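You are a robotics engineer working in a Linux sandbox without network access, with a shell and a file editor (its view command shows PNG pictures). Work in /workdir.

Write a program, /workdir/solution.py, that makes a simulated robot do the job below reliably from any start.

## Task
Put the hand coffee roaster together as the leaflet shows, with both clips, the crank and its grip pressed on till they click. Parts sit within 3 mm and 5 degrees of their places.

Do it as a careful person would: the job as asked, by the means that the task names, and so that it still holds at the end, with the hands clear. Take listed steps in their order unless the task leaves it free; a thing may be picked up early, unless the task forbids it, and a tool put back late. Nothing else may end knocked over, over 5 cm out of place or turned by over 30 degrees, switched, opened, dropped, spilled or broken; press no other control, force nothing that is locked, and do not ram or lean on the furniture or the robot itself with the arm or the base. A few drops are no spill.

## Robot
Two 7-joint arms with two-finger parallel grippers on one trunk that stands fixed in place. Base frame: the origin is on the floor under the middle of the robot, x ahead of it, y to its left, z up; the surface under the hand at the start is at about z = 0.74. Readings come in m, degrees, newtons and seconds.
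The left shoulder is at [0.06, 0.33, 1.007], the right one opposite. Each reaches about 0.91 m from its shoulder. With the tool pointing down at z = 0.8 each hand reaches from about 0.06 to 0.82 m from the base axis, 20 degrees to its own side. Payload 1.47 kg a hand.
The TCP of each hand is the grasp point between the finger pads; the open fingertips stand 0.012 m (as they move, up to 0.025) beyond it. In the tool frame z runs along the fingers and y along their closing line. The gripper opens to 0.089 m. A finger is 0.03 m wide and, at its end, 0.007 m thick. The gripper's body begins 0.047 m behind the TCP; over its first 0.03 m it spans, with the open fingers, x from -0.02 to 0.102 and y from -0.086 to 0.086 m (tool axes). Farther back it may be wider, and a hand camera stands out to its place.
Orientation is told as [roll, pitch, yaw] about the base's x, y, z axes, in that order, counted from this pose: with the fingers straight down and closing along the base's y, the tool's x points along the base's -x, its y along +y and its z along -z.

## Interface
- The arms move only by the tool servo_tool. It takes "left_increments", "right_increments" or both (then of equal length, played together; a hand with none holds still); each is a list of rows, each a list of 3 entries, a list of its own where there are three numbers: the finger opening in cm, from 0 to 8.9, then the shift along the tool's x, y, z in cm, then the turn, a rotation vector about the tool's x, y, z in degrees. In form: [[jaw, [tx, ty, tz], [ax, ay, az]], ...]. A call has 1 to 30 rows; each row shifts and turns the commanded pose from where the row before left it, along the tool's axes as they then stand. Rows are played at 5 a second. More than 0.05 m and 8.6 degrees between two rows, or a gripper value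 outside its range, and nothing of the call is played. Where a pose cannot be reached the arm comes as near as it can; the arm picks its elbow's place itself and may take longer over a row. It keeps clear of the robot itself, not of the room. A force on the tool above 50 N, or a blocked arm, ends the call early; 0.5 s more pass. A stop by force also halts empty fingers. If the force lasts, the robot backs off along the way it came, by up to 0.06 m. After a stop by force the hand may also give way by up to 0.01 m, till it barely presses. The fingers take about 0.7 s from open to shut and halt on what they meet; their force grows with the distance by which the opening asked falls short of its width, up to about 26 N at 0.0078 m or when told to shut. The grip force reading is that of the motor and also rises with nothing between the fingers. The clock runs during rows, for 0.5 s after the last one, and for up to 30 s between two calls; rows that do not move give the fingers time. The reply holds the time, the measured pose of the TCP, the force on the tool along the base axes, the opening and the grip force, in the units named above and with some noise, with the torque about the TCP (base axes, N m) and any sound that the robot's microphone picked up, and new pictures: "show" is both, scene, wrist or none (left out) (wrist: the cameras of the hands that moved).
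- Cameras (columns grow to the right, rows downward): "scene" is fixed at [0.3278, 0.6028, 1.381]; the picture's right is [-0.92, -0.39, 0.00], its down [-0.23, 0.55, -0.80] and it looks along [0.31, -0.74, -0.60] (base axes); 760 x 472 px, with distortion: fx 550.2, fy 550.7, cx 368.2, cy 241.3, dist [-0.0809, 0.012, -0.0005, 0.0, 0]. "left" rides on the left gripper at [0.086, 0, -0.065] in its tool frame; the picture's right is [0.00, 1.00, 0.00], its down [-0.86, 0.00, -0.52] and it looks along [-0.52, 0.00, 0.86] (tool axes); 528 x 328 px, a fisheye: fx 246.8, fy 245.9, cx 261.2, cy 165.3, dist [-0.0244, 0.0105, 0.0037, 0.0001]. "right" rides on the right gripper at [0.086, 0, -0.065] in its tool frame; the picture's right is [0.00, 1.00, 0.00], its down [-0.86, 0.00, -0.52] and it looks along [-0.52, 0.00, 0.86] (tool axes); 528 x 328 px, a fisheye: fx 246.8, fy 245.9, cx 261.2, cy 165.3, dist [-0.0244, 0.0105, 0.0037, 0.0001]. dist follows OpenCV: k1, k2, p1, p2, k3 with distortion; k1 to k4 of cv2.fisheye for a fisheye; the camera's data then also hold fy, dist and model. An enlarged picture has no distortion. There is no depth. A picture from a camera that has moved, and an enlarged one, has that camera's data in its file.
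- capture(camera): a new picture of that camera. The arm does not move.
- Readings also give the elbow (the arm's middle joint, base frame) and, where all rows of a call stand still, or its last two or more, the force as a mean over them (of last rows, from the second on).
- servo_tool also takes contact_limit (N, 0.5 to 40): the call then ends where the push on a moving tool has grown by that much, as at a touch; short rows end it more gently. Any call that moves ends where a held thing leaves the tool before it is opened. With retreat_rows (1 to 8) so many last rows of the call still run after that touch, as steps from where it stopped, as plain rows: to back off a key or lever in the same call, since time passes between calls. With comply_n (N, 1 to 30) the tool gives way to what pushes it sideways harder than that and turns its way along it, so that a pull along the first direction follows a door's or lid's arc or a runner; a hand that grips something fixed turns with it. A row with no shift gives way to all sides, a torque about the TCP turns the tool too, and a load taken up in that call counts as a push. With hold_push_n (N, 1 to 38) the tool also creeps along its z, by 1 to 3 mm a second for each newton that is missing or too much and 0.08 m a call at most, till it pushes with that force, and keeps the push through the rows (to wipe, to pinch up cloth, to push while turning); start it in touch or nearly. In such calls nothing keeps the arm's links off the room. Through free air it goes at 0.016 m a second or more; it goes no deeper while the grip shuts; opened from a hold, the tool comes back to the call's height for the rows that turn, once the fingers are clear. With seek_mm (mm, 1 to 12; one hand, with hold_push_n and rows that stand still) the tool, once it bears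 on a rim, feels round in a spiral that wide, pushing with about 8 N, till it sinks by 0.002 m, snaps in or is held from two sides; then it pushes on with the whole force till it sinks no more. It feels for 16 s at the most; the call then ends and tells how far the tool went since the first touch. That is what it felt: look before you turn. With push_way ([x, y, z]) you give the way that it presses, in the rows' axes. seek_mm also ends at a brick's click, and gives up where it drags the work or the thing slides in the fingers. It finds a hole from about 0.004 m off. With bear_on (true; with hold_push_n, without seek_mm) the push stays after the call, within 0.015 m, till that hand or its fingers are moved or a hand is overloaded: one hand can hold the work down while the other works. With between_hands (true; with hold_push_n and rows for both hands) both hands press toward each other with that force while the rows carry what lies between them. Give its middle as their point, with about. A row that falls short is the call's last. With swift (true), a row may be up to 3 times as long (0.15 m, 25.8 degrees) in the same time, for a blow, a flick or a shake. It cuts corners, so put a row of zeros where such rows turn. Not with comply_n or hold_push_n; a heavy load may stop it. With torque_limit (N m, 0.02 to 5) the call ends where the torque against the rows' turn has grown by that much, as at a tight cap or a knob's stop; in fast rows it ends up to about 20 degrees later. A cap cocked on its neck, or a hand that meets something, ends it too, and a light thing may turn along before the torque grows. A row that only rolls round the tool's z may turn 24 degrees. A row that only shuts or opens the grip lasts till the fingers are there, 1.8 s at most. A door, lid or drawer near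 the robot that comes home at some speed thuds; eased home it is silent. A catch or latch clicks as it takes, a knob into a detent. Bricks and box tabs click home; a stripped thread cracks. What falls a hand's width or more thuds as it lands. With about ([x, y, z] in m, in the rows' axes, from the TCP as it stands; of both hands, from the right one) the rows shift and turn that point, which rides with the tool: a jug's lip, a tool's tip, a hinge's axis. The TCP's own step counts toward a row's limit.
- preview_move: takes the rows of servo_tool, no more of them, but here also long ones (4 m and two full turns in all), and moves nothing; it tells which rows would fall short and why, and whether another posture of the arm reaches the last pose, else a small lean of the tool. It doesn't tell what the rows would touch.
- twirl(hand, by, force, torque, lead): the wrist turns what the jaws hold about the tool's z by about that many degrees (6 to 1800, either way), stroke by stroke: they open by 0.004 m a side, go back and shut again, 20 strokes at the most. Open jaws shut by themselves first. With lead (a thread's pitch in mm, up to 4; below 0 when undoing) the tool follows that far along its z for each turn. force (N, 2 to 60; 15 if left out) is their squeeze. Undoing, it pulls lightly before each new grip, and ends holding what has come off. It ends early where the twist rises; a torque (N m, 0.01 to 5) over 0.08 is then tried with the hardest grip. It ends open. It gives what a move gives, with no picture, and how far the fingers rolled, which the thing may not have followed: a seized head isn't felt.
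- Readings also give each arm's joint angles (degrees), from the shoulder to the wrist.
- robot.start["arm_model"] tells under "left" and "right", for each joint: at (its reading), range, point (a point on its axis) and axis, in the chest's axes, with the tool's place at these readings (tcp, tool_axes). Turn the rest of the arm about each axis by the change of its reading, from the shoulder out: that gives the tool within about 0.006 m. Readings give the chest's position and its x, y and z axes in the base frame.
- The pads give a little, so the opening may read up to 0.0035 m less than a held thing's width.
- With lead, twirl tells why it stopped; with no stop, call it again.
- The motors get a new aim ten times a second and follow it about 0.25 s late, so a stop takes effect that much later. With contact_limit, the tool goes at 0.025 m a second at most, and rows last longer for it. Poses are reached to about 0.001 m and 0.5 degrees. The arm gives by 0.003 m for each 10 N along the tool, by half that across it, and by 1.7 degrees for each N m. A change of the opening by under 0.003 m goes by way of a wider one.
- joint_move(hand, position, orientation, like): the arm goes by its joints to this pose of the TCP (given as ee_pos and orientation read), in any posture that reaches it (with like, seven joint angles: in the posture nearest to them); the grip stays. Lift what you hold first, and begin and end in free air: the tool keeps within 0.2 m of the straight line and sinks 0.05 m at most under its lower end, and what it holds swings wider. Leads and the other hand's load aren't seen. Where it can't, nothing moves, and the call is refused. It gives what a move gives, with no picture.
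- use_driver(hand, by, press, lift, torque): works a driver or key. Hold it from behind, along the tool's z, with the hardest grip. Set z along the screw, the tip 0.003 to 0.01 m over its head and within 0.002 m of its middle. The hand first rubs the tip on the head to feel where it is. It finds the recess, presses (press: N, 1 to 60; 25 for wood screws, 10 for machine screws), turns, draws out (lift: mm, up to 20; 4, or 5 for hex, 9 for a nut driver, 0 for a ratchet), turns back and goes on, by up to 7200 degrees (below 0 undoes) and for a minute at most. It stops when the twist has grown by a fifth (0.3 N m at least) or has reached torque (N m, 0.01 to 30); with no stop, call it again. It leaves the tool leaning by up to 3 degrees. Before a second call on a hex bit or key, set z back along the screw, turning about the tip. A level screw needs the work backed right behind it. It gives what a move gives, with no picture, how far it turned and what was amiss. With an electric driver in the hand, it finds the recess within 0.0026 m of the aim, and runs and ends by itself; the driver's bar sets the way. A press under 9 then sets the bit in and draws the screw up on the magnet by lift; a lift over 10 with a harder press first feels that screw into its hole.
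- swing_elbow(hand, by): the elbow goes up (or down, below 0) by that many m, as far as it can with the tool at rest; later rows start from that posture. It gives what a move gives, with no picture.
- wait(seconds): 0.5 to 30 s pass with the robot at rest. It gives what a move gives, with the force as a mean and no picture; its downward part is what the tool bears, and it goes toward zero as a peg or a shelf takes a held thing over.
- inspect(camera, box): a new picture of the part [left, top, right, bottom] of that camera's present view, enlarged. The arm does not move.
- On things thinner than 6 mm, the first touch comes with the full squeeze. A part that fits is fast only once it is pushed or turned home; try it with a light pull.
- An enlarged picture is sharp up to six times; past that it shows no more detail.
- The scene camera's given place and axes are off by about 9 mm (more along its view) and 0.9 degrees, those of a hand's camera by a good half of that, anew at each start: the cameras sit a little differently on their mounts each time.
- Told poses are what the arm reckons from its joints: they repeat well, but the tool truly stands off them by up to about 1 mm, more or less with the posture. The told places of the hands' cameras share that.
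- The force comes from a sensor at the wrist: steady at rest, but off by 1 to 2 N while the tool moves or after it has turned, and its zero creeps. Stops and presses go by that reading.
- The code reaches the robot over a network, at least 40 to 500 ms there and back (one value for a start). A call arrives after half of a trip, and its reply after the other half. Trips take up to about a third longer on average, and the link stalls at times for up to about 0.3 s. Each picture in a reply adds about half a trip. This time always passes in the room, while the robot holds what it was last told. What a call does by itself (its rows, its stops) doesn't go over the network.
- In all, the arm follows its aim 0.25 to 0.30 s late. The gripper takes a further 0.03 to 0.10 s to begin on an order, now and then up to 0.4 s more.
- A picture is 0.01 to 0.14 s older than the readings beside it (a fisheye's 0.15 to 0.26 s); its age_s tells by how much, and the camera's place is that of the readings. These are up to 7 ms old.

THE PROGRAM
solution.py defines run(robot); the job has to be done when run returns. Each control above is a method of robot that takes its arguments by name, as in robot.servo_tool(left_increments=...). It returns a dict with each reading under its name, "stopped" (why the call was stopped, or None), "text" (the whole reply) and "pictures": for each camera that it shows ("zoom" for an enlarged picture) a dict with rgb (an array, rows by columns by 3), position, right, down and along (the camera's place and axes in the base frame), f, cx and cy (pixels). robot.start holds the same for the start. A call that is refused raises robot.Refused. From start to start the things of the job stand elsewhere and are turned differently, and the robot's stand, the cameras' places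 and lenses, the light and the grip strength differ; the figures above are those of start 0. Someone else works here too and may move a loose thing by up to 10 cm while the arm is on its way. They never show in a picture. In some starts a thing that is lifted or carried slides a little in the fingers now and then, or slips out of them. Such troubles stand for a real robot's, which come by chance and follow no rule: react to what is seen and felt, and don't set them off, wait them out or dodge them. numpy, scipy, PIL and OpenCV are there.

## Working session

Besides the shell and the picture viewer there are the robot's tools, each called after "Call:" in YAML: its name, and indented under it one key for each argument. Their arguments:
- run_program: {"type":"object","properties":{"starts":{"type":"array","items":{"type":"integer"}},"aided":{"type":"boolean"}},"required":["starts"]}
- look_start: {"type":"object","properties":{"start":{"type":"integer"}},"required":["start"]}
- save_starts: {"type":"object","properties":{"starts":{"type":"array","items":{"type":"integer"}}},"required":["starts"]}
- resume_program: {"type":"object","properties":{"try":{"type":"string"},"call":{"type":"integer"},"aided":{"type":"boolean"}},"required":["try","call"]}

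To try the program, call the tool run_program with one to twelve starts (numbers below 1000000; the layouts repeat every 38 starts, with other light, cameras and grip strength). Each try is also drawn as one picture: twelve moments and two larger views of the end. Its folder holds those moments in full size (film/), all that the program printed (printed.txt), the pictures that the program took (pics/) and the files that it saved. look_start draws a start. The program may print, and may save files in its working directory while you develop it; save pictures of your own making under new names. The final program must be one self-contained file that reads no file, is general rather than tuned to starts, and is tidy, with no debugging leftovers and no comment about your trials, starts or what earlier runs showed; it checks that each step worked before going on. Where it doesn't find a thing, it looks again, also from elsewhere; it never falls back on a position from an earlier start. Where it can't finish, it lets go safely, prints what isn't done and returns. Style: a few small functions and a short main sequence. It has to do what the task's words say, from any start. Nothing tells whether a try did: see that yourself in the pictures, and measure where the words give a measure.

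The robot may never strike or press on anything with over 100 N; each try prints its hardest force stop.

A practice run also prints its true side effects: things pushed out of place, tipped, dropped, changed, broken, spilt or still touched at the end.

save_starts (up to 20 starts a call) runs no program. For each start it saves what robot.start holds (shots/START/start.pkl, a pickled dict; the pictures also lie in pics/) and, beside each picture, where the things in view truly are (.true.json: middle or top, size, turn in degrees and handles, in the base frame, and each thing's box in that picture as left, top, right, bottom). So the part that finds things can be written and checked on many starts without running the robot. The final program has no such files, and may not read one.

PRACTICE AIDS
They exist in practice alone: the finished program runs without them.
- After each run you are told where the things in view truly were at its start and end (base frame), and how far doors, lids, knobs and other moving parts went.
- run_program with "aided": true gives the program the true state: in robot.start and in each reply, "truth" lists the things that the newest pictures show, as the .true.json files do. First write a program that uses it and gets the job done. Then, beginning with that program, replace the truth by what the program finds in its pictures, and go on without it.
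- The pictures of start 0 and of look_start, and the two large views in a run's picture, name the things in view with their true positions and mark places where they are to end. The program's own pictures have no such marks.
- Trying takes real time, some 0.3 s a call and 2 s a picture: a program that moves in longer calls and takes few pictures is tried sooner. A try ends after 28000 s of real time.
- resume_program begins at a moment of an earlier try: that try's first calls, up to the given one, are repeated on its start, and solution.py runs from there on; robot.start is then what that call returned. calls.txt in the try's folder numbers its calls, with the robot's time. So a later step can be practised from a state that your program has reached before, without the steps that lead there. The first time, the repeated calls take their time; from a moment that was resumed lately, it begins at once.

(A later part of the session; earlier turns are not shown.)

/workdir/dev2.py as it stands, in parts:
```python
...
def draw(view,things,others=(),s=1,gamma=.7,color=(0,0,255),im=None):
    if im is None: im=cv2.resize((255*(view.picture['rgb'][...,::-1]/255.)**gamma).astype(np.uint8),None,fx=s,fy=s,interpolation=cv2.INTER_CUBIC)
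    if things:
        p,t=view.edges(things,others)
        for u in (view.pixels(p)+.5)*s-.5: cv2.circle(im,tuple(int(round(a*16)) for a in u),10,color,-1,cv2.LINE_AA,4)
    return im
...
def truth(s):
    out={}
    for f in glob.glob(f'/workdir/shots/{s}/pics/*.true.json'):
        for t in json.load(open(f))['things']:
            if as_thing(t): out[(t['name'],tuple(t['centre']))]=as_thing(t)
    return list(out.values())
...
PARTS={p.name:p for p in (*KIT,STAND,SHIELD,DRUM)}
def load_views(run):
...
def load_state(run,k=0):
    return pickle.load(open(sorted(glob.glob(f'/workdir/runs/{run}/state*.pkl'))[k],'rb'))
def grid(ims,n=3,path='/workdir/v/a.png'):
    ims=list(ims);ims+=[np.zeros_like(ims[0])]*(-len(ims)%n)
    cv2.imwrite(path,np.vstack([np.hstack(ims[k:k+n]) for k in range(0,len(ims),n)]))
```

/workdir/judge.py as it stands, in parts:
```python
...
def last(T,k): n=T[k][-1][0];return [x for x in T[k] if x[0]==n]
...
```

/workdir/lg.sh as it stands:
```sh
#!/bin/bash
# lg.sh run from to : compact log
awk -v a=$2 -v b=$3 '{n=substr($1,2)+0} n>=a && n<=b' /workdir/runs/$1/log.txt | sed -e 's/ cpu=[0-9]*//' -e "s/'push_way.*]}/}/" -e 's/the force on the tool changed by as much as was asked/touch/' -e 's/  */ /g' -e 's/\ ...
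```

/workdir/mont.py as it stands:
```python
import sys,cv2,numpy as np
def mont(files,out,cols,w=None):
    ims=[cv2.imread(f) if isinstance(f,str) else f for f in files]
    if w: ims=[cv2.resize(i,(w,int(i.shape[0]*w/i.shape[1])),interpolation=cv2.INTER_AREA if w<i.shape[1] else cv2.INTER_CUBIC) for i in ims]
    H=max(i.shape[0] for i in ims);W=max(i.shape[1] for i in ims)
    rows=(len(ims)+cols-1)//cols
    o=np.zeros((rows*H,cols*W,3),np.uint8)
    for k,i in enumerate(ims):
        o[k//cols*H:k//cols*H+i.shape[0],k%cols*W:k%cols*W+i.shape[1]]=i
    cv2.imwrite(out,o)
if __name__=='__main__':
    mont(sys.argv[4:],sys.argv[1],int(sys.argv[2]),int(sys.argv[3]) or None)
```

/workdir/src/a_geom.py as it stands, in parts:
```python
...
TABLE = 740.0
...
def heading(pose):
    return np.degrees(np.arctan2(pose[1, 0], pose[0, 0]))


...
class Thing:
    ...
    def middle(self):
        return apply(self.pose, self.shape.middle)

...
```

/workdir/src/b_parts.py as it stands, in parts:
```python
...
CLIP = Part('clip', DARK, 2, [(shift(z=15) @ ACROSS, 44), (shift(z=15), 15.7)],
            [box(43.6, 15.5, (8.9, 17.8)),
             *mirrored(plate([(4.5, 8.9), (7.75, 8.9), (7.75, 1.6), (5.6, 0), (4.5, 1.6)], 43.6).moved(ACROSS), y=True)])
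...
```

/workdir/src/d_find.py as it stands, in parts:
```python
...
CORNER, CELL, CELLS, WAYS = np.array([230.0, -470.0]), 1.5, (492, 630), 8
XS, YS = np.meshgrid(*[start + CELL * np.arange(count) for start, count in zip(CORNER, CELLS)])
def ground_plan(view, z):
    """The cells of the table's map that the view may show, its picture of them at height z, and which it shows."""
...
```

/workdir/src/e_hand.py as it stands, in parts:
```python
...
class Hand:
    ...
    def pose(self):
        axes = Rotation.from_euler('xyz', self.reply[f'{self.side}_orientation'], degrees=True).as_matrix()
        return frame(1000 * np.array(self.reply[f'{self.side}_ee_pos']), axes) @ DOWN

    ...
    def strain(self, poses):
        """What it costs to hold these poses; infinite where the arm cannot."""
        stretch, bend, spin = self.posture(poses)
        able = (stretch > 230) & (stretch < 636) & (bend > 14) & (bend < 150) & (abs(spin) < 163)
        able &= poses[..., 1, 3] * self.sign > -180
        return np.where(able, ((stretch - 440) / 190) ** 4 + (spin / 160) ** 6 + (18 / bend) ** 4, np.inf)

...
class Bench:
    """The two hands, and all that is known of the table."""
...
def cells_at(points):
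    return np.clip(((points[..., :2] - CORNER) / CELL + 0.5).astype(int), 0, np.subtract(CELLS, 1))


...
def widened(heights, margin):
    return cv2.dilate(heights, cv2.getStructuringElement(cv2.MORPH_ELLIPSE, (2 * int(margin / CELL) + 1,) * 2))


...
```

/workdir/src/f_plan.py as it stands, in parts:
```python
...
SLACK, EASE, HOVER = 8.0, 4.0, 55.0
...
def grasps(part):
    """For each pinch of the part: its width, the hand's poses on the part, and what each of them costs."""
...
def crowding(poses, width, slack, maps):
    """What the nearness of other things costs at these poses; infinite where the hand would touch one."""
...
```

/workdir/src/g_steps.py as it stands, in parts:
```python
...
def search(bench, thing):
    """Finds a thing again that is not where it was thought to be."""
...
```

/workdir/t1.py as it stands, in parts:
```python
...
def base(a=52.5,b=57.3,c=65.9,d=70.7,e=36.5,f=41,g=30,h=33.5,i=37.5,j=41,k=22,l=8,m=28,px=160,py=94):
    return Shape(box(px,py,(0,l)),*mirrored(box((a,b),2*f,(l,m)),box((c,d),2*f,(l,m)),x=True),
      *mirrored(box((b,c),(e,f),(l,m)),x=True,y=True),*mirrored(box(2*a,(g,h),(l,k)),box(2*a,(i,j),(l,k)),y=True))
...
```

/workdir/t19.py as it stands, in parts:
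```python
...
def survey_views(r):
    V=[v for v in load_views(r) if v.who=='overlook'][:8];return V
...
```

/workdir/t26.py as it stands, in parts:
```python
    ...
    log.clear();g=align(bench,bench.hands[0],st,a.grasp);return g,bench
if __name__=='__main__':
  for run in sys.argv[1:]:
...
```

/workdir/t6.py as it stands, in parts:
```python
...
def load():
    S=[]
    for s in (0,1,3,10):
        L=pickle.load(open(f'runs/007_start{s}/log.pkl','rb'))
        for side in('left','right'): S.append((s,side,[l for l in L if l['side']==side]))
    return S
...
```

```bash
cd /workdir && grep "=====" runs/011_start17/log.txt | tail -1; W=200 ./lg.sh 011_start17 148 190 | grep -v "look_at_r" | head -40; cat runs/011_start17/printed.txt | tail -5
```

```text
[164 t=308 cpu=37] ===== (5, 'stand')
[148 t=287] servo l 6 {cl: 5} p [563.8 125.8 775.9] [0. 0.1 -157.9] F [0.2 -0.1 0.1] gap 24.1 0.0 
[149 t=288] servo l 2 p [564.4 126.8 776.1] [0. 0.1 -157.9] F [0. -0.1 0.1] gap 24.1 0.1 
[150 t=290] servo l 2 p [564.4 126.8 776.1] [0. 0.1 -157.9] F [-0.1 -0.1 0.2] gap 15.5 26.0 
[151 t=292] servo l 4 p [563.4 126.3 831.6] [-0.2 -0.1 -157.9] F [0. 0.2 -0.4] gap 15.5 26.1 
[152 t=294] servo l 9 p [489. -21.2 850.3] [0. 0. -174.9] F [0.4 -0.1 -0.7] gap 15.5 26.1 
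[153 t=298] servo r 11 p [381.4 -208.5 893.4] [0. -0.1 59.9] F [-0.3 -0.1 0.1] gap 87.8 0.0 
[155 t=298] REG 92 align snuffer lid 1 moved [1.3 0.3 1.8 0. -0.1 0. ] at [488.7 -21. 825.8] sup 0.57
[155 t=298] GOAL [488.7 -22. 818.9] [-0.2 -0. -174.7]
[156 t=301] servo l 7 {cl: 6} p [489.3 -21.6 829.3] [0. 0. -174.8] F [-0.1 0. 0. ] gap 15.5 26.3 
[158 t=301] REG 98 align snuffer lid 1 moved [1. 0.5 1.5 -0. 0. -0. ] at [489. -21.1 804.4] sup 0.56
[158 t=301] GOAL [488.6 -22.2 819.3] [0.1 0. -174.7]
[159 t=303] servo l 2 p [488.4 -22. 829.4] [0. 0. -174.3] F [0.1 0. -0.3] gap 15.5 26.0 
[160 t=306] servo l 8 {cl: 3.5} p [489.3 -22.4 819.2] [0. 0. -174.8] F [0.2 -0.4 0.4] gap 15.5 25.9 STOP stopped in row 8 (left hand): touch; 
[160 t=306] inserted; hand minus goal [0.7 0.3 0.1 -0. -0. 0.1] clicked False
[161 t=307] servo l 2 p [489.3 -22.4 819.2] [0. 0. -174.8] F [0. 0. 0.2] gap 19.4 0.1 
[162 t=308] servo l 5 p [489.5 -22.5 874. ] [0. 0. -174.8] F [-0.2 0. 0.1] gap 19.4 0.2 
[164 t=308] REG 104 check_seated snuffer lid 1 moved [0.2 -0.2 -0.3 -0. 0.1 0. ] at [488.5 -22.2 794.1] sup 0.72
[164 t=308] astray [0.7 -0.7 0. ]
[164 t=308] TRUE snuffer lid minus believed [0.5 0.2 -0.4] tilt 0 yaw -161 -100
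[164 t=308] ===== (5, 'stand')
[164 t=308] plan stand left w 8 grasp [0. 0. 105.2 0. -0. -0. ] posture [625.6 71.5 110.3] [461. 48.9 23.7]
[165 t=313] servo r 11 p [309.7 -420.1 999.5] [0. -0.3 40.4] F [-0.2 -0.5 0.6] gap 87.8 0.1 
[166 t=318] servo l 21 p [708.3 88.2 905.8] [0.1 -0.4 -90.9] F [-0.6 0. 0.2] gap 15.5 0.2 left hand out of reach, approached as far as the arm can: row 18 (row 18: joint 1 at its end (1 is at the shou
[167 t=318] REG 105 confirm stand 1 moved [1.4 -2.3 0. 0. 0. -0.4] at [713.1 86.4 802. ] sup 0.70
[168 t=319] servo l 2 p [713.1 86.7 873.3] [-0.1 0.5 -90.5] F [-0.2 0.2 0.7] gap 15.5 0.0 
[169 t=321] servo l 6 {cl: 5} p [712.5 86.1 850.8] [0.1 -0.1 -90.6] F [0.4 -0.1 0.1] gap 15.5 0.1 
[170 t=322] servo l 2 p [713.4 85.5 850.9] [0.1 -0.1 -90.1] F [0.1 -0.1 0.1] gap 15.5 0.0 
[171 t=324] servo l 2 p [713.4 85.5 850.9] [0.1 -0.1 -90.1] F [0.2 0.1 -0.1] gap 7.9 26.1 
[172 t=325] servo l 4 p [712.5 87.8 885. ] [0.1 -0.2 -90.1] F [0.2 0.1 -1.4] gap 7.9 26.7 left hand out of reach, approached as far as the arm can: row 3 (row 3: joint 1 at its end (1 is at the should
[173 t=326] servo l 17 p [712.5 89.9 896.8] [0.4 -0.3 -89.8] F [0.5 0.1 -1. ] gap 7.9 26.0 left hand out of reach, approached as far as the arm can: row 1 (row 1: joint 1 at its end (1 is at the shoul
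[174 t=329] servo l 15 p [499.4 39.5 897.7] [0.1 -0.2 170.4] F [0.5 0.2 -1.7] gap 7.9 26.3 
[175 t=333] servo r 13 p [393.3 -147.4 917.1] [0.3 0.2 59.7] F [-0.5 -0.6 0.4] gap 87.8 0.2 
[177 t=333] REG 111 align stand 1 moved [-6.3 1.4 -6. 0.2 2.9 -0. ] at [493.8 40.5 842.6] sup 0.21
[177 t=333] TROUBLE in align the stand is not in the fingers as it was
[177 t=333] TROUBLE in insert the stand is not in the fingers as it was
[177 t=333] TROUBLE in fit_part the stand is not in the fingers as it was
[178 t=338] servo r 13 p [309.9 -420.6 1000.7] [-0.2 -0.2 40.4] F [-0.2 -1.1 0.8] gap 87.8 0.2 
[179 t=340] servo l 7 p [499.7 39.3 954. ] [0.1 -0.2 170.5] F [0.5 0.3 -1.5] gap 7.9 26.3 
[180 t=344] servo l 17 p [701.9 82.6 919.8] [0.3 0. -94.9] F [-1.6 -1.1 1.9] gap 7.9 25.6 left hand out of reach, approached as far as the arm can: row 14 (row 14: joint 1 at its end (1 is at the shou
[181 t=345] servo l 3 p [704.1 83.2 916.4] [0.6 0.1 -93.7] F [-1.5 -1.8 2.8] gap 7.9 25.9 left hand out of reach, approached as far as the arm can: row 1 (row 1: joint 1 at its end (1 is at the should
the stand is not in the fingers as it was
SKIP stand the left hand does not get to its place
Not done: the left hand does not get to its place
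```

```bash
cd /workdir && Q=1 W=330 ./lg.sh 011_start17 160 176 | grep "servo l" | sed 's/F \[.*gap/gap/'; python3 - <<'E'
import pickle,re,glob,numpy as np
S=pickle.load(open('shots/0/start.pkl','rb'))
for s in ('left','right'):
    m=S['arm_model'][s]
    print(s,{k:(v if k!='joints' else '') for k,v in m.items()} if isinstance(m,dict) else m)
    for j in m['joints'] if 'joints' in m else []: print(j)
import collections
c=collections.Counter()
for f in glob.glob('runs/01[01]_*/log.txt'):
    for l in open(f):
        m=re.search(r'(left|right) hand out of reach.*?(joint \d at its end|too far|[a-z ]+\))',l)
        if m: c[(f.split('/')[1],m.group(1),m.group(2))]+=1
print(c)
E
```

```text
[160 t=306] servo l 8 {cl: 3.5} p [489.3 -22.4 819.2] [0. 0. -174.8] gap 15.5 25.9 q [165. -52. -112. 103. -54. 64. 78.] STOP stopped in row 8 (left hand): touch; 
[161 t=307] servo l 2 p [489.3 -22.4 819.2] [0. 0. -174.8] gap 19.4 0.1 q [165. -52. -112. 103. -54. 64. 78.] 
[162 t=308] servo l 5 p [489.5 -22.5 874. ] [0. 0. -174.8] gap 19.4 0.2 q [163. -48. -107. 101. -49. 70. 75.] 
[166 t=318] servo l 21 p [708.3 88.2 905.8] [0.1 -0.4 -90.9] gap 15.5 0.2 q [175. -75. -92. 45. -78. 99. 130.] left hand out of reach, approached as far as the arm can: row 18 (row 18: joint 1 at its end (1 is at the shoulder); short by 0.004 m and 1.0 degrees)
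[168 t=319] servo l 2 p [713.1 86.7 873.3] [-0.1 0.5 -90.5] gap 15.5 0.0 q [176. -78. -93. 45. -79. 97. 130.] 
[169 t=321] servo l 6 {cl: 5} p [712.5 86.1 850.8] [0.1 -0.1 -90.6] gap 15.5 0.1 q [174. -79. -94. 49. -80. 94. 132.] 
[170 t=322] servo l 2 p [713.4 85.5 850.9] [0.1 -0.1 -90.1] gap 15.5 0.0 q [174. -79. -94. 48. -80. 94. 132.] 
[171 t=324] servo l 2 p [713.4 85.5 850.9] [0.1 -0.1 -90.1] gap 7.9 26.1 q [174. -79. -94. 48. -80. 94. 132.] 
[172 t=325] servo l 4 p [712.5 87.8 885. ] [0.1 -0.2 -90.1] gap 7.9 26.7 q [175. -77. -93. 45. -78. 97. 131.] left hand out of reach, approached as far as the arm can: row 3 (row 3: joint 1 at its end (1 is at the shoulder); short by 0.007 m and 0.0 degrees)
[173 t=326] servo l 17 p [712.5 89.9 896.8] [0.4 -0.3 -89.8] gap 7.9 26.0 q [175. -76. -93. 44. -78. 98. 131.] left hand out of reach, approached as far as the arm can: row 1 (row 1: joint 1 at its end (1 is at the shoulder); short by 0.023 m and 0.0 degrees)
[174 t=329] servo l 15 p [499.4 39.5 897.7] [0.1 -0.2 170.4] gap 7.9 26.3 q [150. -76. -80. 104. -74. 96. 67.] 
left {'at': [40.8, -8.18, -11.86, 115.26, -1.78, 72.75, -150.46], 'range': [[-175.0, 175.0], [-116.0, 118.0], [-175.0, 175.0], [-3.0, 181.0], [-175.0, 175.0], [-95.0, 178.0], [-175.0, 175.0]], 'point': [[0.06, 0.33, 0.0], [0.06, 0.33, 0.0], [0.0285, 0.3572, 0.29], [0.074, 0.3322, 0.2973], [0.3796, 0.1614, 0.2698], [0.3796, 0.1614, 0.2698], [0.4457, 0.1239, 0.1728]], 'axis': [[0.0, 0.0, -1.0], [0.6535, 0.757, 0.0], [0.1077, -0.0929, -0.9898], [0.4856, 0.8737, -0.0292], [-0.8305, 0.4715, 0.2964], [0.4938, 0.8696, 0.0004], [-0.0004, -0.0003, 1.0]], 'slides': [False, False, False, False, False, False, False], 'tcp': [0.4458, 0.1239, 0.023], 'tool_axes': [[-1.0, 0.0008, -0.0004], [0.0008, 1.0, 0.0003], [0.0004, 0.0003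, -1.0]]}
right {'at': [-49.57, 45.12, 83.66, 92.0, -45.13, 84.06, -142.63], 'range': [[-175.0, 175.0], [-116.0, 118.0], [-175.0, 175.0], [-3.0, 181.0], [-175.0, 175.0], [-95.0, 178.0], [-175.0, 175.0]], 'point': [[0.06, -0.33, 0.0], [0.06, -0.33, 0.0], [0.1946, -0.488, 0.2067], [0.237, -0.4573, 0.2026], [0.5456, -0.2908, 0.2219], [0.5456, -0.2908, 0.2219], [0.6061, -0.2447, 0.1249]], 'axis': [[0.0, 0.0, 1.0], [0.7612, 0.6485, 0.0], [0.4595, -0.5394, 0.7056], [-0.3707, 0.6054, 0.7043], [0.7906, 0.6037, -0.1028], [-0.6069, 0.7947, -0.0009], [0.0011, -0.0003, -1.0]], 'slides': [False, False, False, False, False, False, False], 'tcp': [0.6062, -0.2447, -0.0249], 'tool_axes': [[-1.0, -0.0001, -0.0011], [-0.0001, 1.0, -0.0003], [0.0011, -0.0003, -1.0]]}
Counter({('010_start15', 'left', ' degrees)'): 14, ('010_start19', 'right', ' degrees)'): 7, ('011_start17', 'left', 'joint 1 at its end'): 5, ('011_start3', 'left', ' is at the shoulder)'): 2, ('010_start18', 'right', 'joint 1 at its end'): 1, ('010_start14', 'left', ' degrees)'): 1})
```

```bash
cd /workdir && python3 - <<'E'
import re,numpy as np
for s in (17,5,16,19):
    out={'l':[],'r':[]};last={}
    for l in open(f'runs/011_start{s}/log.txt'):
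        m=re.search(r'servo ([lr]) .* q \[([^\]]*)\]',l)
        if m: last[m.group(1)]=[int(float(x)) for x in m.group(2).split()]
        if '=====' in l:
            for k in last: out[k].append('%d,%d,%d'%tuple(last[k][:3]))
    for k in out: print(s,k,' | '.join(out[k]))
E
Q=1 W=330 ./lg.sh 011_start17 60 160 | grep "servo l" | sed -e 's/F \[.*gap [0-9.]* [0-9.]*//' -e 's/STOP.*//' | awk '$5>8' | cut -c1-130
```

```text
17 l 50,15,-13 | 126,-84,-57 | 125,-15,-106 | 167,-43,-114 | 165,-53,-108 | 163,-48,-107
17 r 1,-45,-15 | 42,20,-7 | 57,21,-23 | 37,1,-25 | 32,-17,-11 | 30,-19,-9
5 l -13,-43,-5 | 19,8,19 | -35,-15,45 | -23,12,63 | -24,13,63 | -37,20,78 | -67,44,103 | -45,45,93 | -22,36,72 | -35,25,83 | -137,24,142 | -123,22,146 | -110,-24,120 | -25,46,59 | -28,46,93 | -79,0,115
5 r 48,9,-2 | 33,43,-20 | 59,19,-13 | 34,-8,-9 | 35,-7,-11 | 29,-25,8 | 36,39,-8 | 28,4,-12 | 29,39,-14 | 33,22,-10 | 48,22,3 | 37,3,6 | 35,8,17 | 31,23,23 | 72,-61,-7 | -6,14,9
16 l 49,15,-11 | 40,26,-27 | 52,25,-14 | 22,-13,4 | 37,23,2 | 33,23,6 | 22,12,13 | 33,30,13 | 12,24,25 | 26,28,22 | 22,11,13 | 4,4,20 | 10,36,12 | 4,29,10 | 8,27,18 | 8,20,34
16 r 14,-48,-25 | 41,21,-6 | -16,-18,37 | -6,26,45 | -30,2,42 | -32,-28,50 | -28,-1,48 | -30,-1,34 | 3,54,30 | 56,-47,-12 | -6,-4,25 | -3,14,34 | -10,22,51 | 1,28,51 | -58,37,85 | -155,-50,138
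19 l 56,30,-20 | 137,-81,-65 | 83,3,-53 | 82,0,-52 | 60,41,-29 | 38,46,-42 | 51,26,-18 | 43,48,1 | 42,35,-8 | 43,27,-3 | 29,25,9 | -64,-26,89 | -8,43,47 | -20,39,45 | 3,51,47 | -97,-56,107
19 r 17,-50,-28 | 34,23,-8 | 48,25,-23 | 44,22,-18 | 18,9,-14 | 40,20,-14 | -17,-16,35 | -18,8,16 | 5,49,17 | -34,-24,44 | -17,30,39 | -27,22,54 | -27,36,67 | -11,35,62 | -34,27,66 | -48,61,46
[66 t=144] servo l 30 p [278.9 306.1 966.4] [-0.1 0.3 178.6]  q [56. -68. -34. 156. -32. 88. 41.] 
[67 t=150] servo l 30 p [249.5 193. 933.4] [0. -0.2 46.2]  q [101. -79. -47. 157. -46. 95. -50.] 
[68 t=155] servo l 19 p [232.6 125.8 913.7] [0.1 0. -29.6]  q [126. -84. -57. 153. -57. 99. -106.] 
[80 t=174] servo l 22 p [310.4 420.2 1000.7] [-0.1 -0.2 79.7]  q [70. -88. -44. 141. -50. 115. -59.] 
[89 t=196] servo l 30 p [468.2 222.2 885.2] [-0.2 -0.1 -114.7]  q [100. -20. -82. 133. -25. 53. 99.] 
[103 t=219] servo l 9 p [646.1 189.1 829.8] [-0.1 0. -95.1]  q [155. -47. -129. 91. -40. 62. 122.] 
[110 t=229] servo l 12 p [491.4 -22.4 843. ] [0.1 -0.4 -129.6]  q [168. -43. -118. 103. -43. 61. 117.] 
[124 t=253] servo l 11 p [405.3 -26.6 827.5] [0.3 0.1 177.9]  q [160. -47. -105. 118. -54. 61. 80.] 
[145 t=284] servo l 9 p [564.8 127.2 832.1] [0. 0.1 -157.9]  q [146. -48. -112. 106. -51. 63. 76.] 
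[152 t=294] servo l 9 p [489. -21.2 850.3] [0. 0. -174.9]  q [164. -50. -109. 102. -51. 67. 76.] 
```

```bash
cd /workdir && export OMP_NUM_THREADS=1 OPENBLAS_NUM_THREADS=1 && grep -h "TROUBLE in fit\|=====\|SEARCH" runs/011_start18/log.txt | sed -n '/12, /,$p' | cut -c1-160;  grep -h "TROUBLE in fit\|=====\|SEARCH" runs/011_start4/log.txt | sed -n '/13, /,/14, /p' | cut -c1-160; grep -h "TROUBLE in fit\|=====\|SEARCH" runs/011_start9/log.txt | sed -n '/15, /,$p' | cut -c1-160
cat > t32.py <<'E'
exec(open('dev2.py').read())
class FakeRobot:
    def __init__(s,start=0): s.start=pickle.load(open(f'/workdir/shots/{start}/start.pkl','rb'))
def restore(path):
    state,b=pickle.load(open(path,'rb')),Bench(FakeRobot())
    b.things=[Thing(PARTS[n],p) for n,p,_ in state['things']]
    for t,(_,_,h) in zip(b.things,state['things']): t.holder=None if h is None else b.things[h]
    b.base,b.ground=b.things[0],state['ground'].astype(np.float32)
    return b,state['tag']
def show(bench,path='/workdir/v/a.png'):
    h=bench.heights([]);im=cv2.applyColorMap(np.clip((h-740)*2,0,255).astype(np.uint8),cv2.COLORMAP_JET)
    for t in bench.things:
        c=cells_at(t.middle);cv2.putText(im,t.shape.name[:5],(int(c[0])+8,int(c[1])),0,.4,(255,255,255))
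    return im
if __name__=='__main__':
    ims=[]
    for run,k in (('011_start18',12),('011_start4',13)):
        b,tag=restore(sorted(glob.glob(f'runs/{run}/state*.pkl'))[k]);ims.append(show(b))
        thing=min((t for t in b.things if t.shape is CLIP and t.holder is not b.base),key=lambda t:t.middle[0])
        print(tag,thing.middle,heading(thing.pose),b.base.pose[:3,3],heading(b.base.pose))
        heights=b.heights([thing]);maps=[(m,widened(heights,m)) for m in (1.5,4.5,9,18)]
        for w,poses,costs in grasps(CLIP):
            end=(thing.pose@CLIP.symmetries)[:,None]@poses;c=crowding(end,w,SLACK,maps)
            print(w,len(poses),'free',np.isfinite(c).sum(),[np.isfinite(c+h.strain(end)).sum() for h in b.hands])
    grid(ims,2)
E
python3 t32.py
```

```text
[440 t=850 cpu=105] ===== (12, 'clip')
[440 t=850 cpu=108]   TROUBLE in fit_part no way to take the clip to its seat
[440 t=850 cpu=109]   SEARCH clip believed [508.   72.  748.9] true [(array([508.,  72., 749.]), 0)]
[447 t=872 cpu=111]   TROUBLE in fit_part no way to take the clip to its seat
[447 t=872 cpu=111]   SEARCH clip believed [508.  72. 749.] true [(array([508.,  72., 749.]), 0)]
[453 t=887 cpu=115]   TROUBLE in fit_part no way to take the clip to its seat
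[453 t=887 cpu=115]   SEARCH clip believed [508.  72. 749.] true [(array([508.,  72., 749.]), 0)]
[459 t=902 cpu=115] ===== (13, 'clip')
[487 t=960 cpu=120] ===== (14, 'crank')
[520 t=1032 cpu=126] ===== (15, 'grip')
[520 t=1032 cpu=144]   TROUBLE in fit_part no way to take the grip to its seat
[520 t=1032 cpu=144]   SEARCH grip believed [833.9 272.7 758.2] true []
[442 t=974 cpu=103] ===== (13, 'clip')
[442 t=974 cpu=107]   TROUBLE in fit_part no way to take the clip to its seat
[442 t=974 cpu=107]   SEARCH clip believed [779.   49.  748.9] true [(array([779.,  49., 749.]), 0)]
[449 t=999 cpu=111]   TROUBLE in fit_part no way to take the clip to its seat
[449 t=999 cpu=111]   SEARCH clip believed [779.  49. 749.] true [(array([779.,  49., 749.]), 0)]
[455 t=1016 cpu=115]   TROUBLE in fit_part no way to take the clip to its seat
[455 t=1016 cpu=115]   SEARCH clip believed [779.  49. 749.] true [(array([779.,  49., 749.]), 0)]
[461 t=1036 cpu=115] ===== (14, 'crank')
[411 t=819 cpu=99] ===== (15, 'grip')
[414 t=830 cpu=101]   TROUBLE in fit_part the grip is not where it was
[414 t=830 cpu=101]   SEARCH grip believed [ 590.5 -192.5  758.2] true []
(12, 'clip') [508.   72.  748.9] -11.0 [605.04  42.83 740.  ] -88.34271942450027
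44 864 free 0 [np.int64(0), np.int64(0)]
15.7 864 free 74 [np.int64(35), np.int64(74)]
(13, 'clip') [779.   49.  748.9] 140.0 [419.84 -69.74 740.  ] -90.2185361677351
44 864 free 0 [np.int64(0), np.int64(0)]
15.7 864 free 1 [np.int64(1), np.int64(0)]
```

View /workdir/v/a.png

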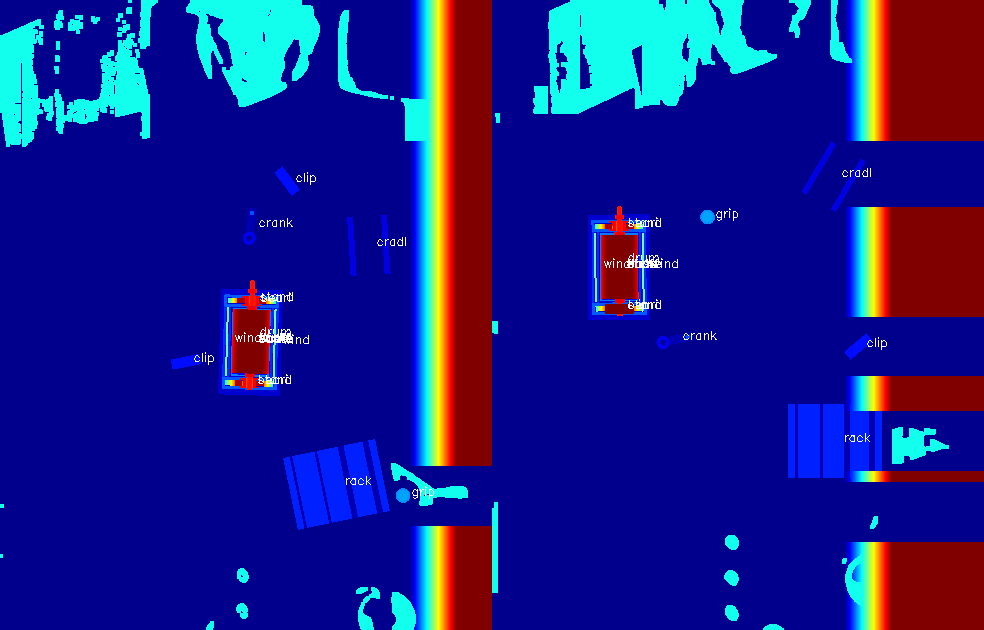

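```bash
cd /workdir && python3 - <<'E'
import re,glob,pickle,numpy as np
KEY={'chaff pan':'chaff pan','burner cup':'brass burner cup','wick':'felt wick pad','flame ring':'black flame ring','snuffer lid':'snuffer lid','stand':'red drum stand','wind shield':'copper wind shield','bearing block':'brass bearing block','drum':'pierced steel drum','clip':'black keeper clip','crank':'roaster crank','base':'iron roaster base'}
tot=0
for d in sorted(glob.glob('runs/00[89]_*')+glob.glob('runs/01[01]_*')):
    L=open(d+'/log.txt').read().split('\n');part=None;lift=None
    try:T=pickle.load(open(d+'/truth.pkl','rb'))
    except Exception: T={}
    for i,l in enumerate(L):
        m=re.search(r'plan ([a-z ]*?) (left|right)',l)
        if m: part=m.group(1);tot+=1;i0=i
        if 'left the tool' in l:
            n=int(l[1:].split()[0]);t=float(re.search(r't=(\d+)',l).group(1))
            close=[x for x in L[i0:i] if re.search(r'gap [\d.]+ (1[5-9]|2\d|3\d)\.',x)]
            t0=float(re.search(r't=(\d+)',close[0]).group(1)) if close else t
            p=re.search(r' p \[([^\]]*)\]',l).group(1);p0=re.search(r' p \[([^\]]*)\]',close[0]).group(1) if close else ''
            after=[(x[1],x[3]) for x in T.get(KEY.get(part),[]) if x[0]>n]
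            an=[x[0] for x in T.get(KEY.get(part),[]) if x[0]>n]
            res=[(tuple(round(1000*a) for a in c),tl) for (c,tl),k in zip(after,an) if k==an[min(len(an)-1,2)]]
            print(d[5:],n,part,f'dt={t-t0:.0f}','from',' '.join(p0.split()),'at',' '.join(p.split()),'->',res)
print(tot,'picks')
E
grep -h "fingers hold\|not where it was" runs/01[01]_*/log.txt | grep "in pick_up\|in set_up\|base" | cut -c1-120 | head -20
```

```text
008_start3 109 flame ring dt=3 from 447. 144.7 772.5 at 462.4 52.7 836.2 -> []
009_start6 251 bearing block dt=3 from 565.2 -240.3 768.9 at 564.1 -240.7 824. -> [((559, -220, 748), 0), ((539, -40, 846), 0)]
009_start8 331 crank dt=41 from 497.9 -152.3 772.8 at 513.6 -154.2 914.8 -> []
010_start10 262 flame ring dt=72 from 449.7 -42.9 771. at 850.1 112.9 890.6 -> [((543, -17, 779), 0)]
010_start3 302 stand dt=44 from 697.7 274.7 860.5 at 643.2 229.7 934.7 -> []
010_start8 271 stand dt=5 from 671.8 159.2 851.6 at 616.2 101.8 923.3 -> [((657, 131, 789), 62), ((712, 166, 802), 0)]
011_start4 86 burner cup dt=3 from 762.3 297.8 778.1 at 762.7 298.1 833.4 -> [((761, 295, 754), 0)]
011_start8 503 crank dt=28 from 337.6 -257.3 771.6 at 528.3 -134.5 843.9 -> [((626, -113, 749), 90)]
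011_start9 407 crank dt=50 from 335.3 -256.5 772.3 at 559.7 -85. 840.8 -> [((553, -49, 829), 90)]
471 picks
[59 t=121 cpu=15]   TROUBLE in pick_up the chaff pan is not where it was
[67 t=139 cpu=15]   TROUBLE in pick_up the chaff pan is not where it was
[75 t=158 cpu=16]   TROUBLE in pick_up the chaff pan is not where it was
[98 t=178 cpu=19]   TROUBLE in pick_up the chaff pan is not where it was
[106 t=194 cpu=20]   TROUBLE in pick_up the chaff pan is not where it was
[114 t=213 cpu=22]   TROUBLE in pick_up the burner cup is not where it was
[124 t=240 cpu=24]   TROUBLE in pick_up the burner cup is not where it was
[134 t=267 cpu=26]   TROUBLE in pick_up the burner cup is not where it was
[59 t=124 cpu=16]   TROUBLE in pick_up the chaff pan is not where it was
[67 t=140 cpu=17]   TROUBLE in pick_up the chaff pan is not where it was
[75 t=157 cpu=18]   TROUBLE in pick_up the chaff pan is not where it was
[170 t=299 cpu=33]   TROUBLE in pick_up the fingers hold 0 mm instead of 16 mm
[122 t=229 cpu=21]   TROUBLE in pick_up the chaff pan is not where it was
[194 t=328 cpu=42]   TROUBLE in pick_up the burner cup is not where it was
[143 t=281 cpu=36]   TROUBLE in pick_up the fingers hold 0 mm instead of 16 mm
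[145 t=270 cpu=30]   TROUBLE in pick_up the fingers hold 0 mm instead of 44 mm
[126 t=261 cpu=30]   TROUBLE in pick_up the fingers hold 0 mm instead of 44 mm
[414 t=830 cpu=101]   TROUBLE in pick_up the grip is not where it was
```

```bash
cd /workdir && cat t19.py | head -40; cat t20.py | head -60; export OMP_NUM_THREADS=1; python3 - <<'E'
exec(open('dev2.py').read())
V=[v for v in load_views('011_start4') if v.who=='overlook']
grid([cv2.resize(draw(v,[]),(440,440)) for v in V],4)
E
```

```text
from dev2 import *
import sys,re
def survey_views(r):
    V=[v for v in load_views(r) if v.who=='overlook'][:8];return V
def known(r,s):
    T=truth(s)
    for l in open(f'runs/{r}/log.txt'):
        m=re.search(r'stock (rack|cradle|grip) \[(.*)\] (-?\d+)',l)
        if m:
            p=np.array(m[2].split(),float);P=PARTS[m[1]];T.append(Thing(P,shift(p[0],p[1],740)@turn(z=int(m[3]))@shift(-P.middle[0],-P.middle[1])))
    return T
if __name__=='__main__':
  ims=[]
  for r,names in (('009_start0',['bearing block']),('009_start1',['clip']),('009_start11',['clip']),('009_start12',['bearing block']),('009_start13',['clip']),('009_start2',['wick']),('009_start6',['clip'])):
    s=int(r.split('start')[1]);V=survey_views(r);T=known(r,s)
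    for nm in names:
        P=PARTS[nm];true=[t for t in T if t.shape is P];oth=[t for t in T if t.shape is not P]
        allowed=(distances(oth)>6)&(XS<910)&(abs(YS)<420);tw=0 if P.round else 150/P.radius;out=[]
        for k,g in enumerate(list(sightings(V,[Thing(P,np.eye(4))],len(P.symmetries),allowed,10))+[t.pose for t in true]):
            m,su=register(V,[Thing(P,g)],oth,(3,3,0,0,0,tw),(2,2,1,0,0,tw/2));t=Thing(P,m@g);ok=min(norm(t.middle-u.middle) for u in true)<8
            out.append(('|' if k==10 else '')+('*' if ok else '')+'%.2f'%su)
            if k>=10:
                for v in [v for v in V if v.shows(v.pixels(t.middle),30)][:3]:
                    c=(v.pixels(t.middle)*2).astype(int);im=draw(v,[t],oth,s=2);ims.append(im[c[1]-60:c[1]+60,c[0]-60:c[0]+60])
        print(s,nm,*out)
  grid(ims,12)
from t19 import *
def noise(views,things):
    mid=things[0].middle;R=norm((things[0].corners-mid)[:,:2],axis=1).max()
    pts=np.array(circles((2*R+10,0),(2*R+22,0)))+(mid[0],mid[1],TABLE);out=[]
    for v in views:
        u=v.pixels(pts);k=v.shows(u)&~things[0].hides(pts,v.eye)
        if k.sum()>20 and v.shows(v.pixels(things[0].corners)).any():
            v.contrast(u[:1],u[:1],1.0);p=sample(v.blurred[1.0],u[k]);out.append(saturate(np.sqrt(p[:,0]+p[:,2])))
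    return np.concatenate(out).mean() if out else 1
def colour(views,t,oth):
    out=[]
    for v in views:
        p,_=v.edges([t],oth)
        if len(p)>30:
            u=v.pixels(p);u=u.mean(0)+(u-u.mean(0))*.85;out.append(sample(v.tone,u))
    x=np.concatenate(out) if out else np.zeros((1,3));return np.median(np.c_[x[:,0]-x[:,2],x[:,0]-x[:,1],x[:,1]],0)
rows=[]
for r in sys.argv[2:]:
    s=int(r.split('start')[1]);V=survey_views(r);T=known(r,s)
    try:
        C=load_state(r)['corr']
        for v in V: v.correct(C[v.side=='right'])
    except IndexError: pass
    big=[t for t in T if t.shape.radius>50]
    for P in (CUP,WICK,RING,LID,GRIP,CRANK,BEARING,CLIP):
        true=[t for t in T if t.shape is P]
        allowed=(distances(big)>6)&(XS<930)&(abs(YS)<450);tw=0 if P.round else 150/P.radius
        for k,g in enumerate(list(sightings(V,[Thing(P,np.eye(4))],len(P.symmetries),allowed,10))):
            m,su=register(V,[Thing(P,g)],big,(3,3,0,0,0,tw),(2,2,1,0,0,tw/2));t=Thing(P,m@g);ok=min(norm(t.middle-u.middle) for u in true)<9
            what=[u.shape.name for u in T if norm(u.middle-t.middle)<22]
            rows.append(dict(r=r,part=P.name,k=k,ok=ok,su=su,noise=noise(V,[t]),col=colour(V,t,big),pose=t.pose,n=sum(len(v.edges([t],big)[0])>30 for v in V),what=what[:1],need=len(true)))
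pickle.dump(rows,open(sys.argv[1],'wb'))
```

View /workdir/v/a.png

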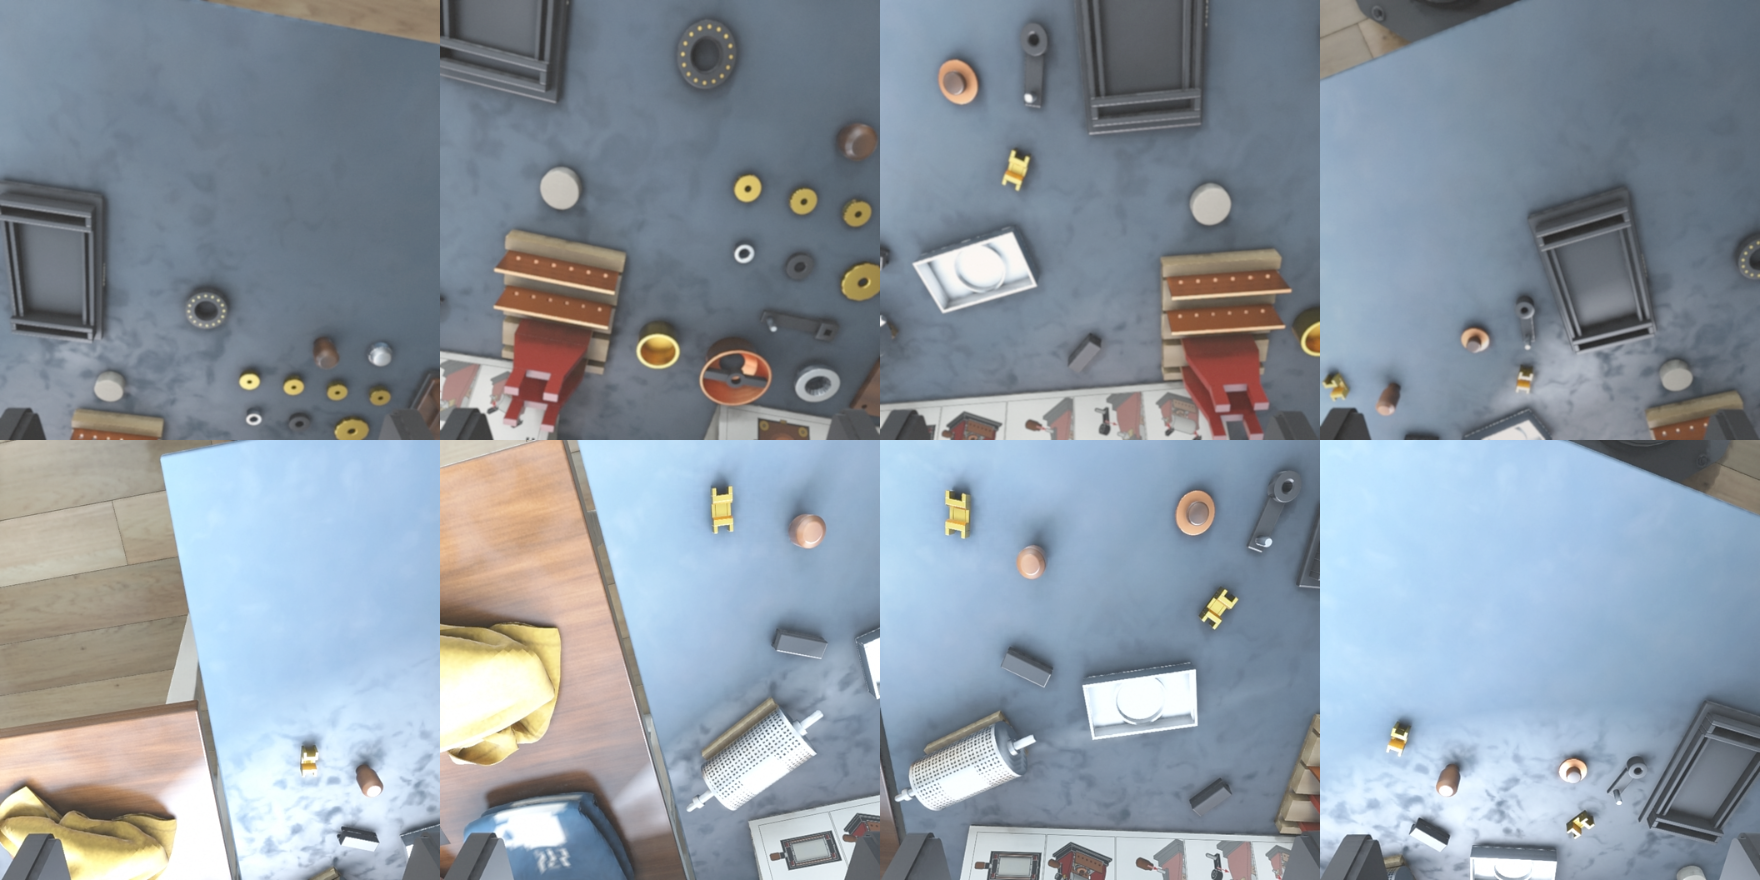

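```bash
cd /workdir && export OMP_NUM_THREADS=1; cat > t33.py <<'E'
from t19 import *
RUN={s:sorted(glob.glob(f'runs/0[01][019]_start{s}'))[-1][5:] for s in range(20)}
def mosaic(V):
    acc=np.zeros((*CELLS[::-1],3));w=np.zeros(CELLS[::-1])
    for v in V:
        cells,tone,shown=ground_plan(v,TABLE);d=np.hypot(XS[cells]-v.eye[0],YS[cells]-v.eye[1]);k=(shown>.9)*np.exp(-d/15)
        acc[cells]+=(np.exp(tone)-25)*k[...,None];w[cells]+=k
    return (acc/np.maximum(w,1e-30)[...,None]).clip(0,255).astype(np.uint8)[...,::-1].copy()
if __name__=='__main__':
    ims=[]
    for s in map(int,sys.argv[1:]):
        im=mosaic(survey_views(RUN[s]));cv2.putText(im,str(s),(5,25),0,.9,(0,255,255),2)
        for x in (700,800,900): cv2.line(im,(int((x-CORNER[0])/CELL),0),(int((x-CORNER[0])/CELL),12),(0,0,255),2)
        ims.append(cv2.resize(im,None,fx=.72,fy=.72,interpolation=cv2.INTER_AREA))
    grid(ims,5)
E
python3 t33.py 0 1 2 3 4 5 6 7 8 9 10 11 12 13 14; python3 - <<'E'
import json,glob,collections
c=collections.defaultdict(dict)
for s in range(20):
    for f in glob.glob(f'/workdir/shots/{s}/pics/*.true.json'):
        for t in json.load(open(f))['things']: c[t['name']][(s,tuple(t['centre']))]=t
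import numpy as np
for k,v in c.items():
    p=1000*np.array([t['centre'] for t in v.values()]);print(k,len(v),p.min(0)[:2].round(),p.max(0)[:2].round())
E
```

```text
iron roaster base 20 [ 390. -221.] [633. 122.]
chaff pan 20 [ 365. -271.] [794. 100.]
brass burner cup 20 [ 319. -212.] [765. 339.]
felt wick pad 20 [ 309. -123.] [706. 328.]
black flame ring 20 [ 363. -134.] [801. 338.]
snuffer lid 20 [356. -83.] [869. 331.]
copper wind shield 40 [546.  56.] [726. 287.]
red drum stand 40 [610.  67.] [802. 276.]
brass bearing block 40 [ 321. -345.] [707. 202.]
pierced steel drum 20 [ 617. -333.] [ 791. -104.]
black keeper clip 40 [ 333. -359.] [779. 120.]
roaster crank 20 [ 387. -316.] [761.  95.]
```

View /workdir/v/a.png

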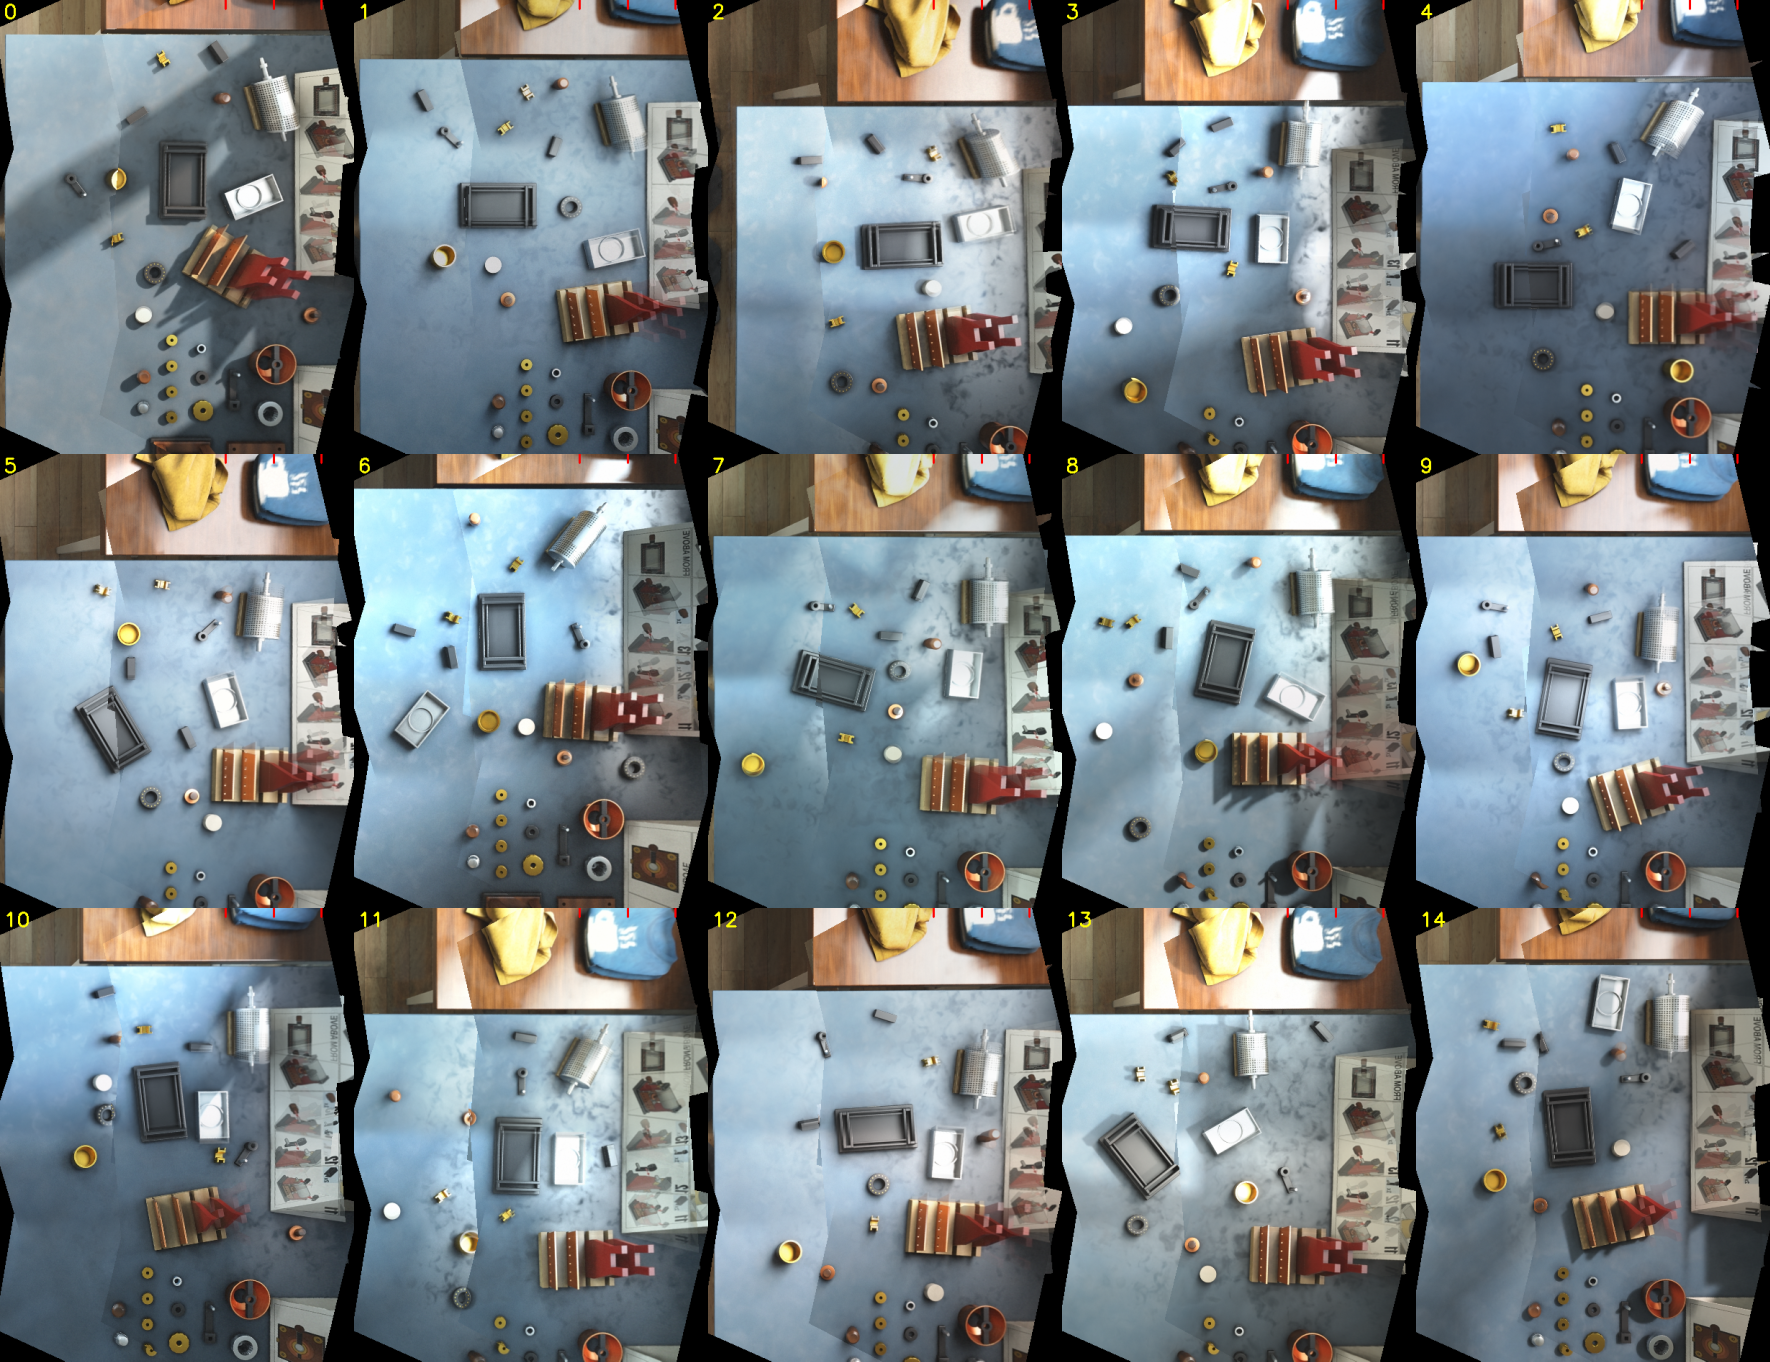

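```bash
cd /workdir && export OMP_NUM_THREADS=1; cat > t34.py <<'E'
from t33 import *
ims=[]
for s in range(20):
    V=survey_views(RUN[s]);warm=np.full(CELLS[::-1],np.inf,np.float32)
    for v in V:
        cells,tone,shown=ground_plan(v,TABLE);w=cv2.GaussianBlur(tone[...,0]-tone[...,2],(0,0),1)
        w=w-np.percentile(w[shown>.9],30)
        warm[cells]=np.minimum(warm[cells],np.where(shown>.9,w,np.inf))
    im=cv2.applyColorMap(np.clip(warm*500+30,0,255).astype(np.uint8),cv2.COLORMAP_JET);im[~np.isfinite(warm)]=0
    im=im[:,280:].copy();cv2.putText(im,str(s),(5,25),0,.9,(255,255,255),2);ims.append(cv2.resize(im,None,fx=.7,fy=.7))
grid(ims,10)
E
python3 t34.py
```

```text
(no output)
```

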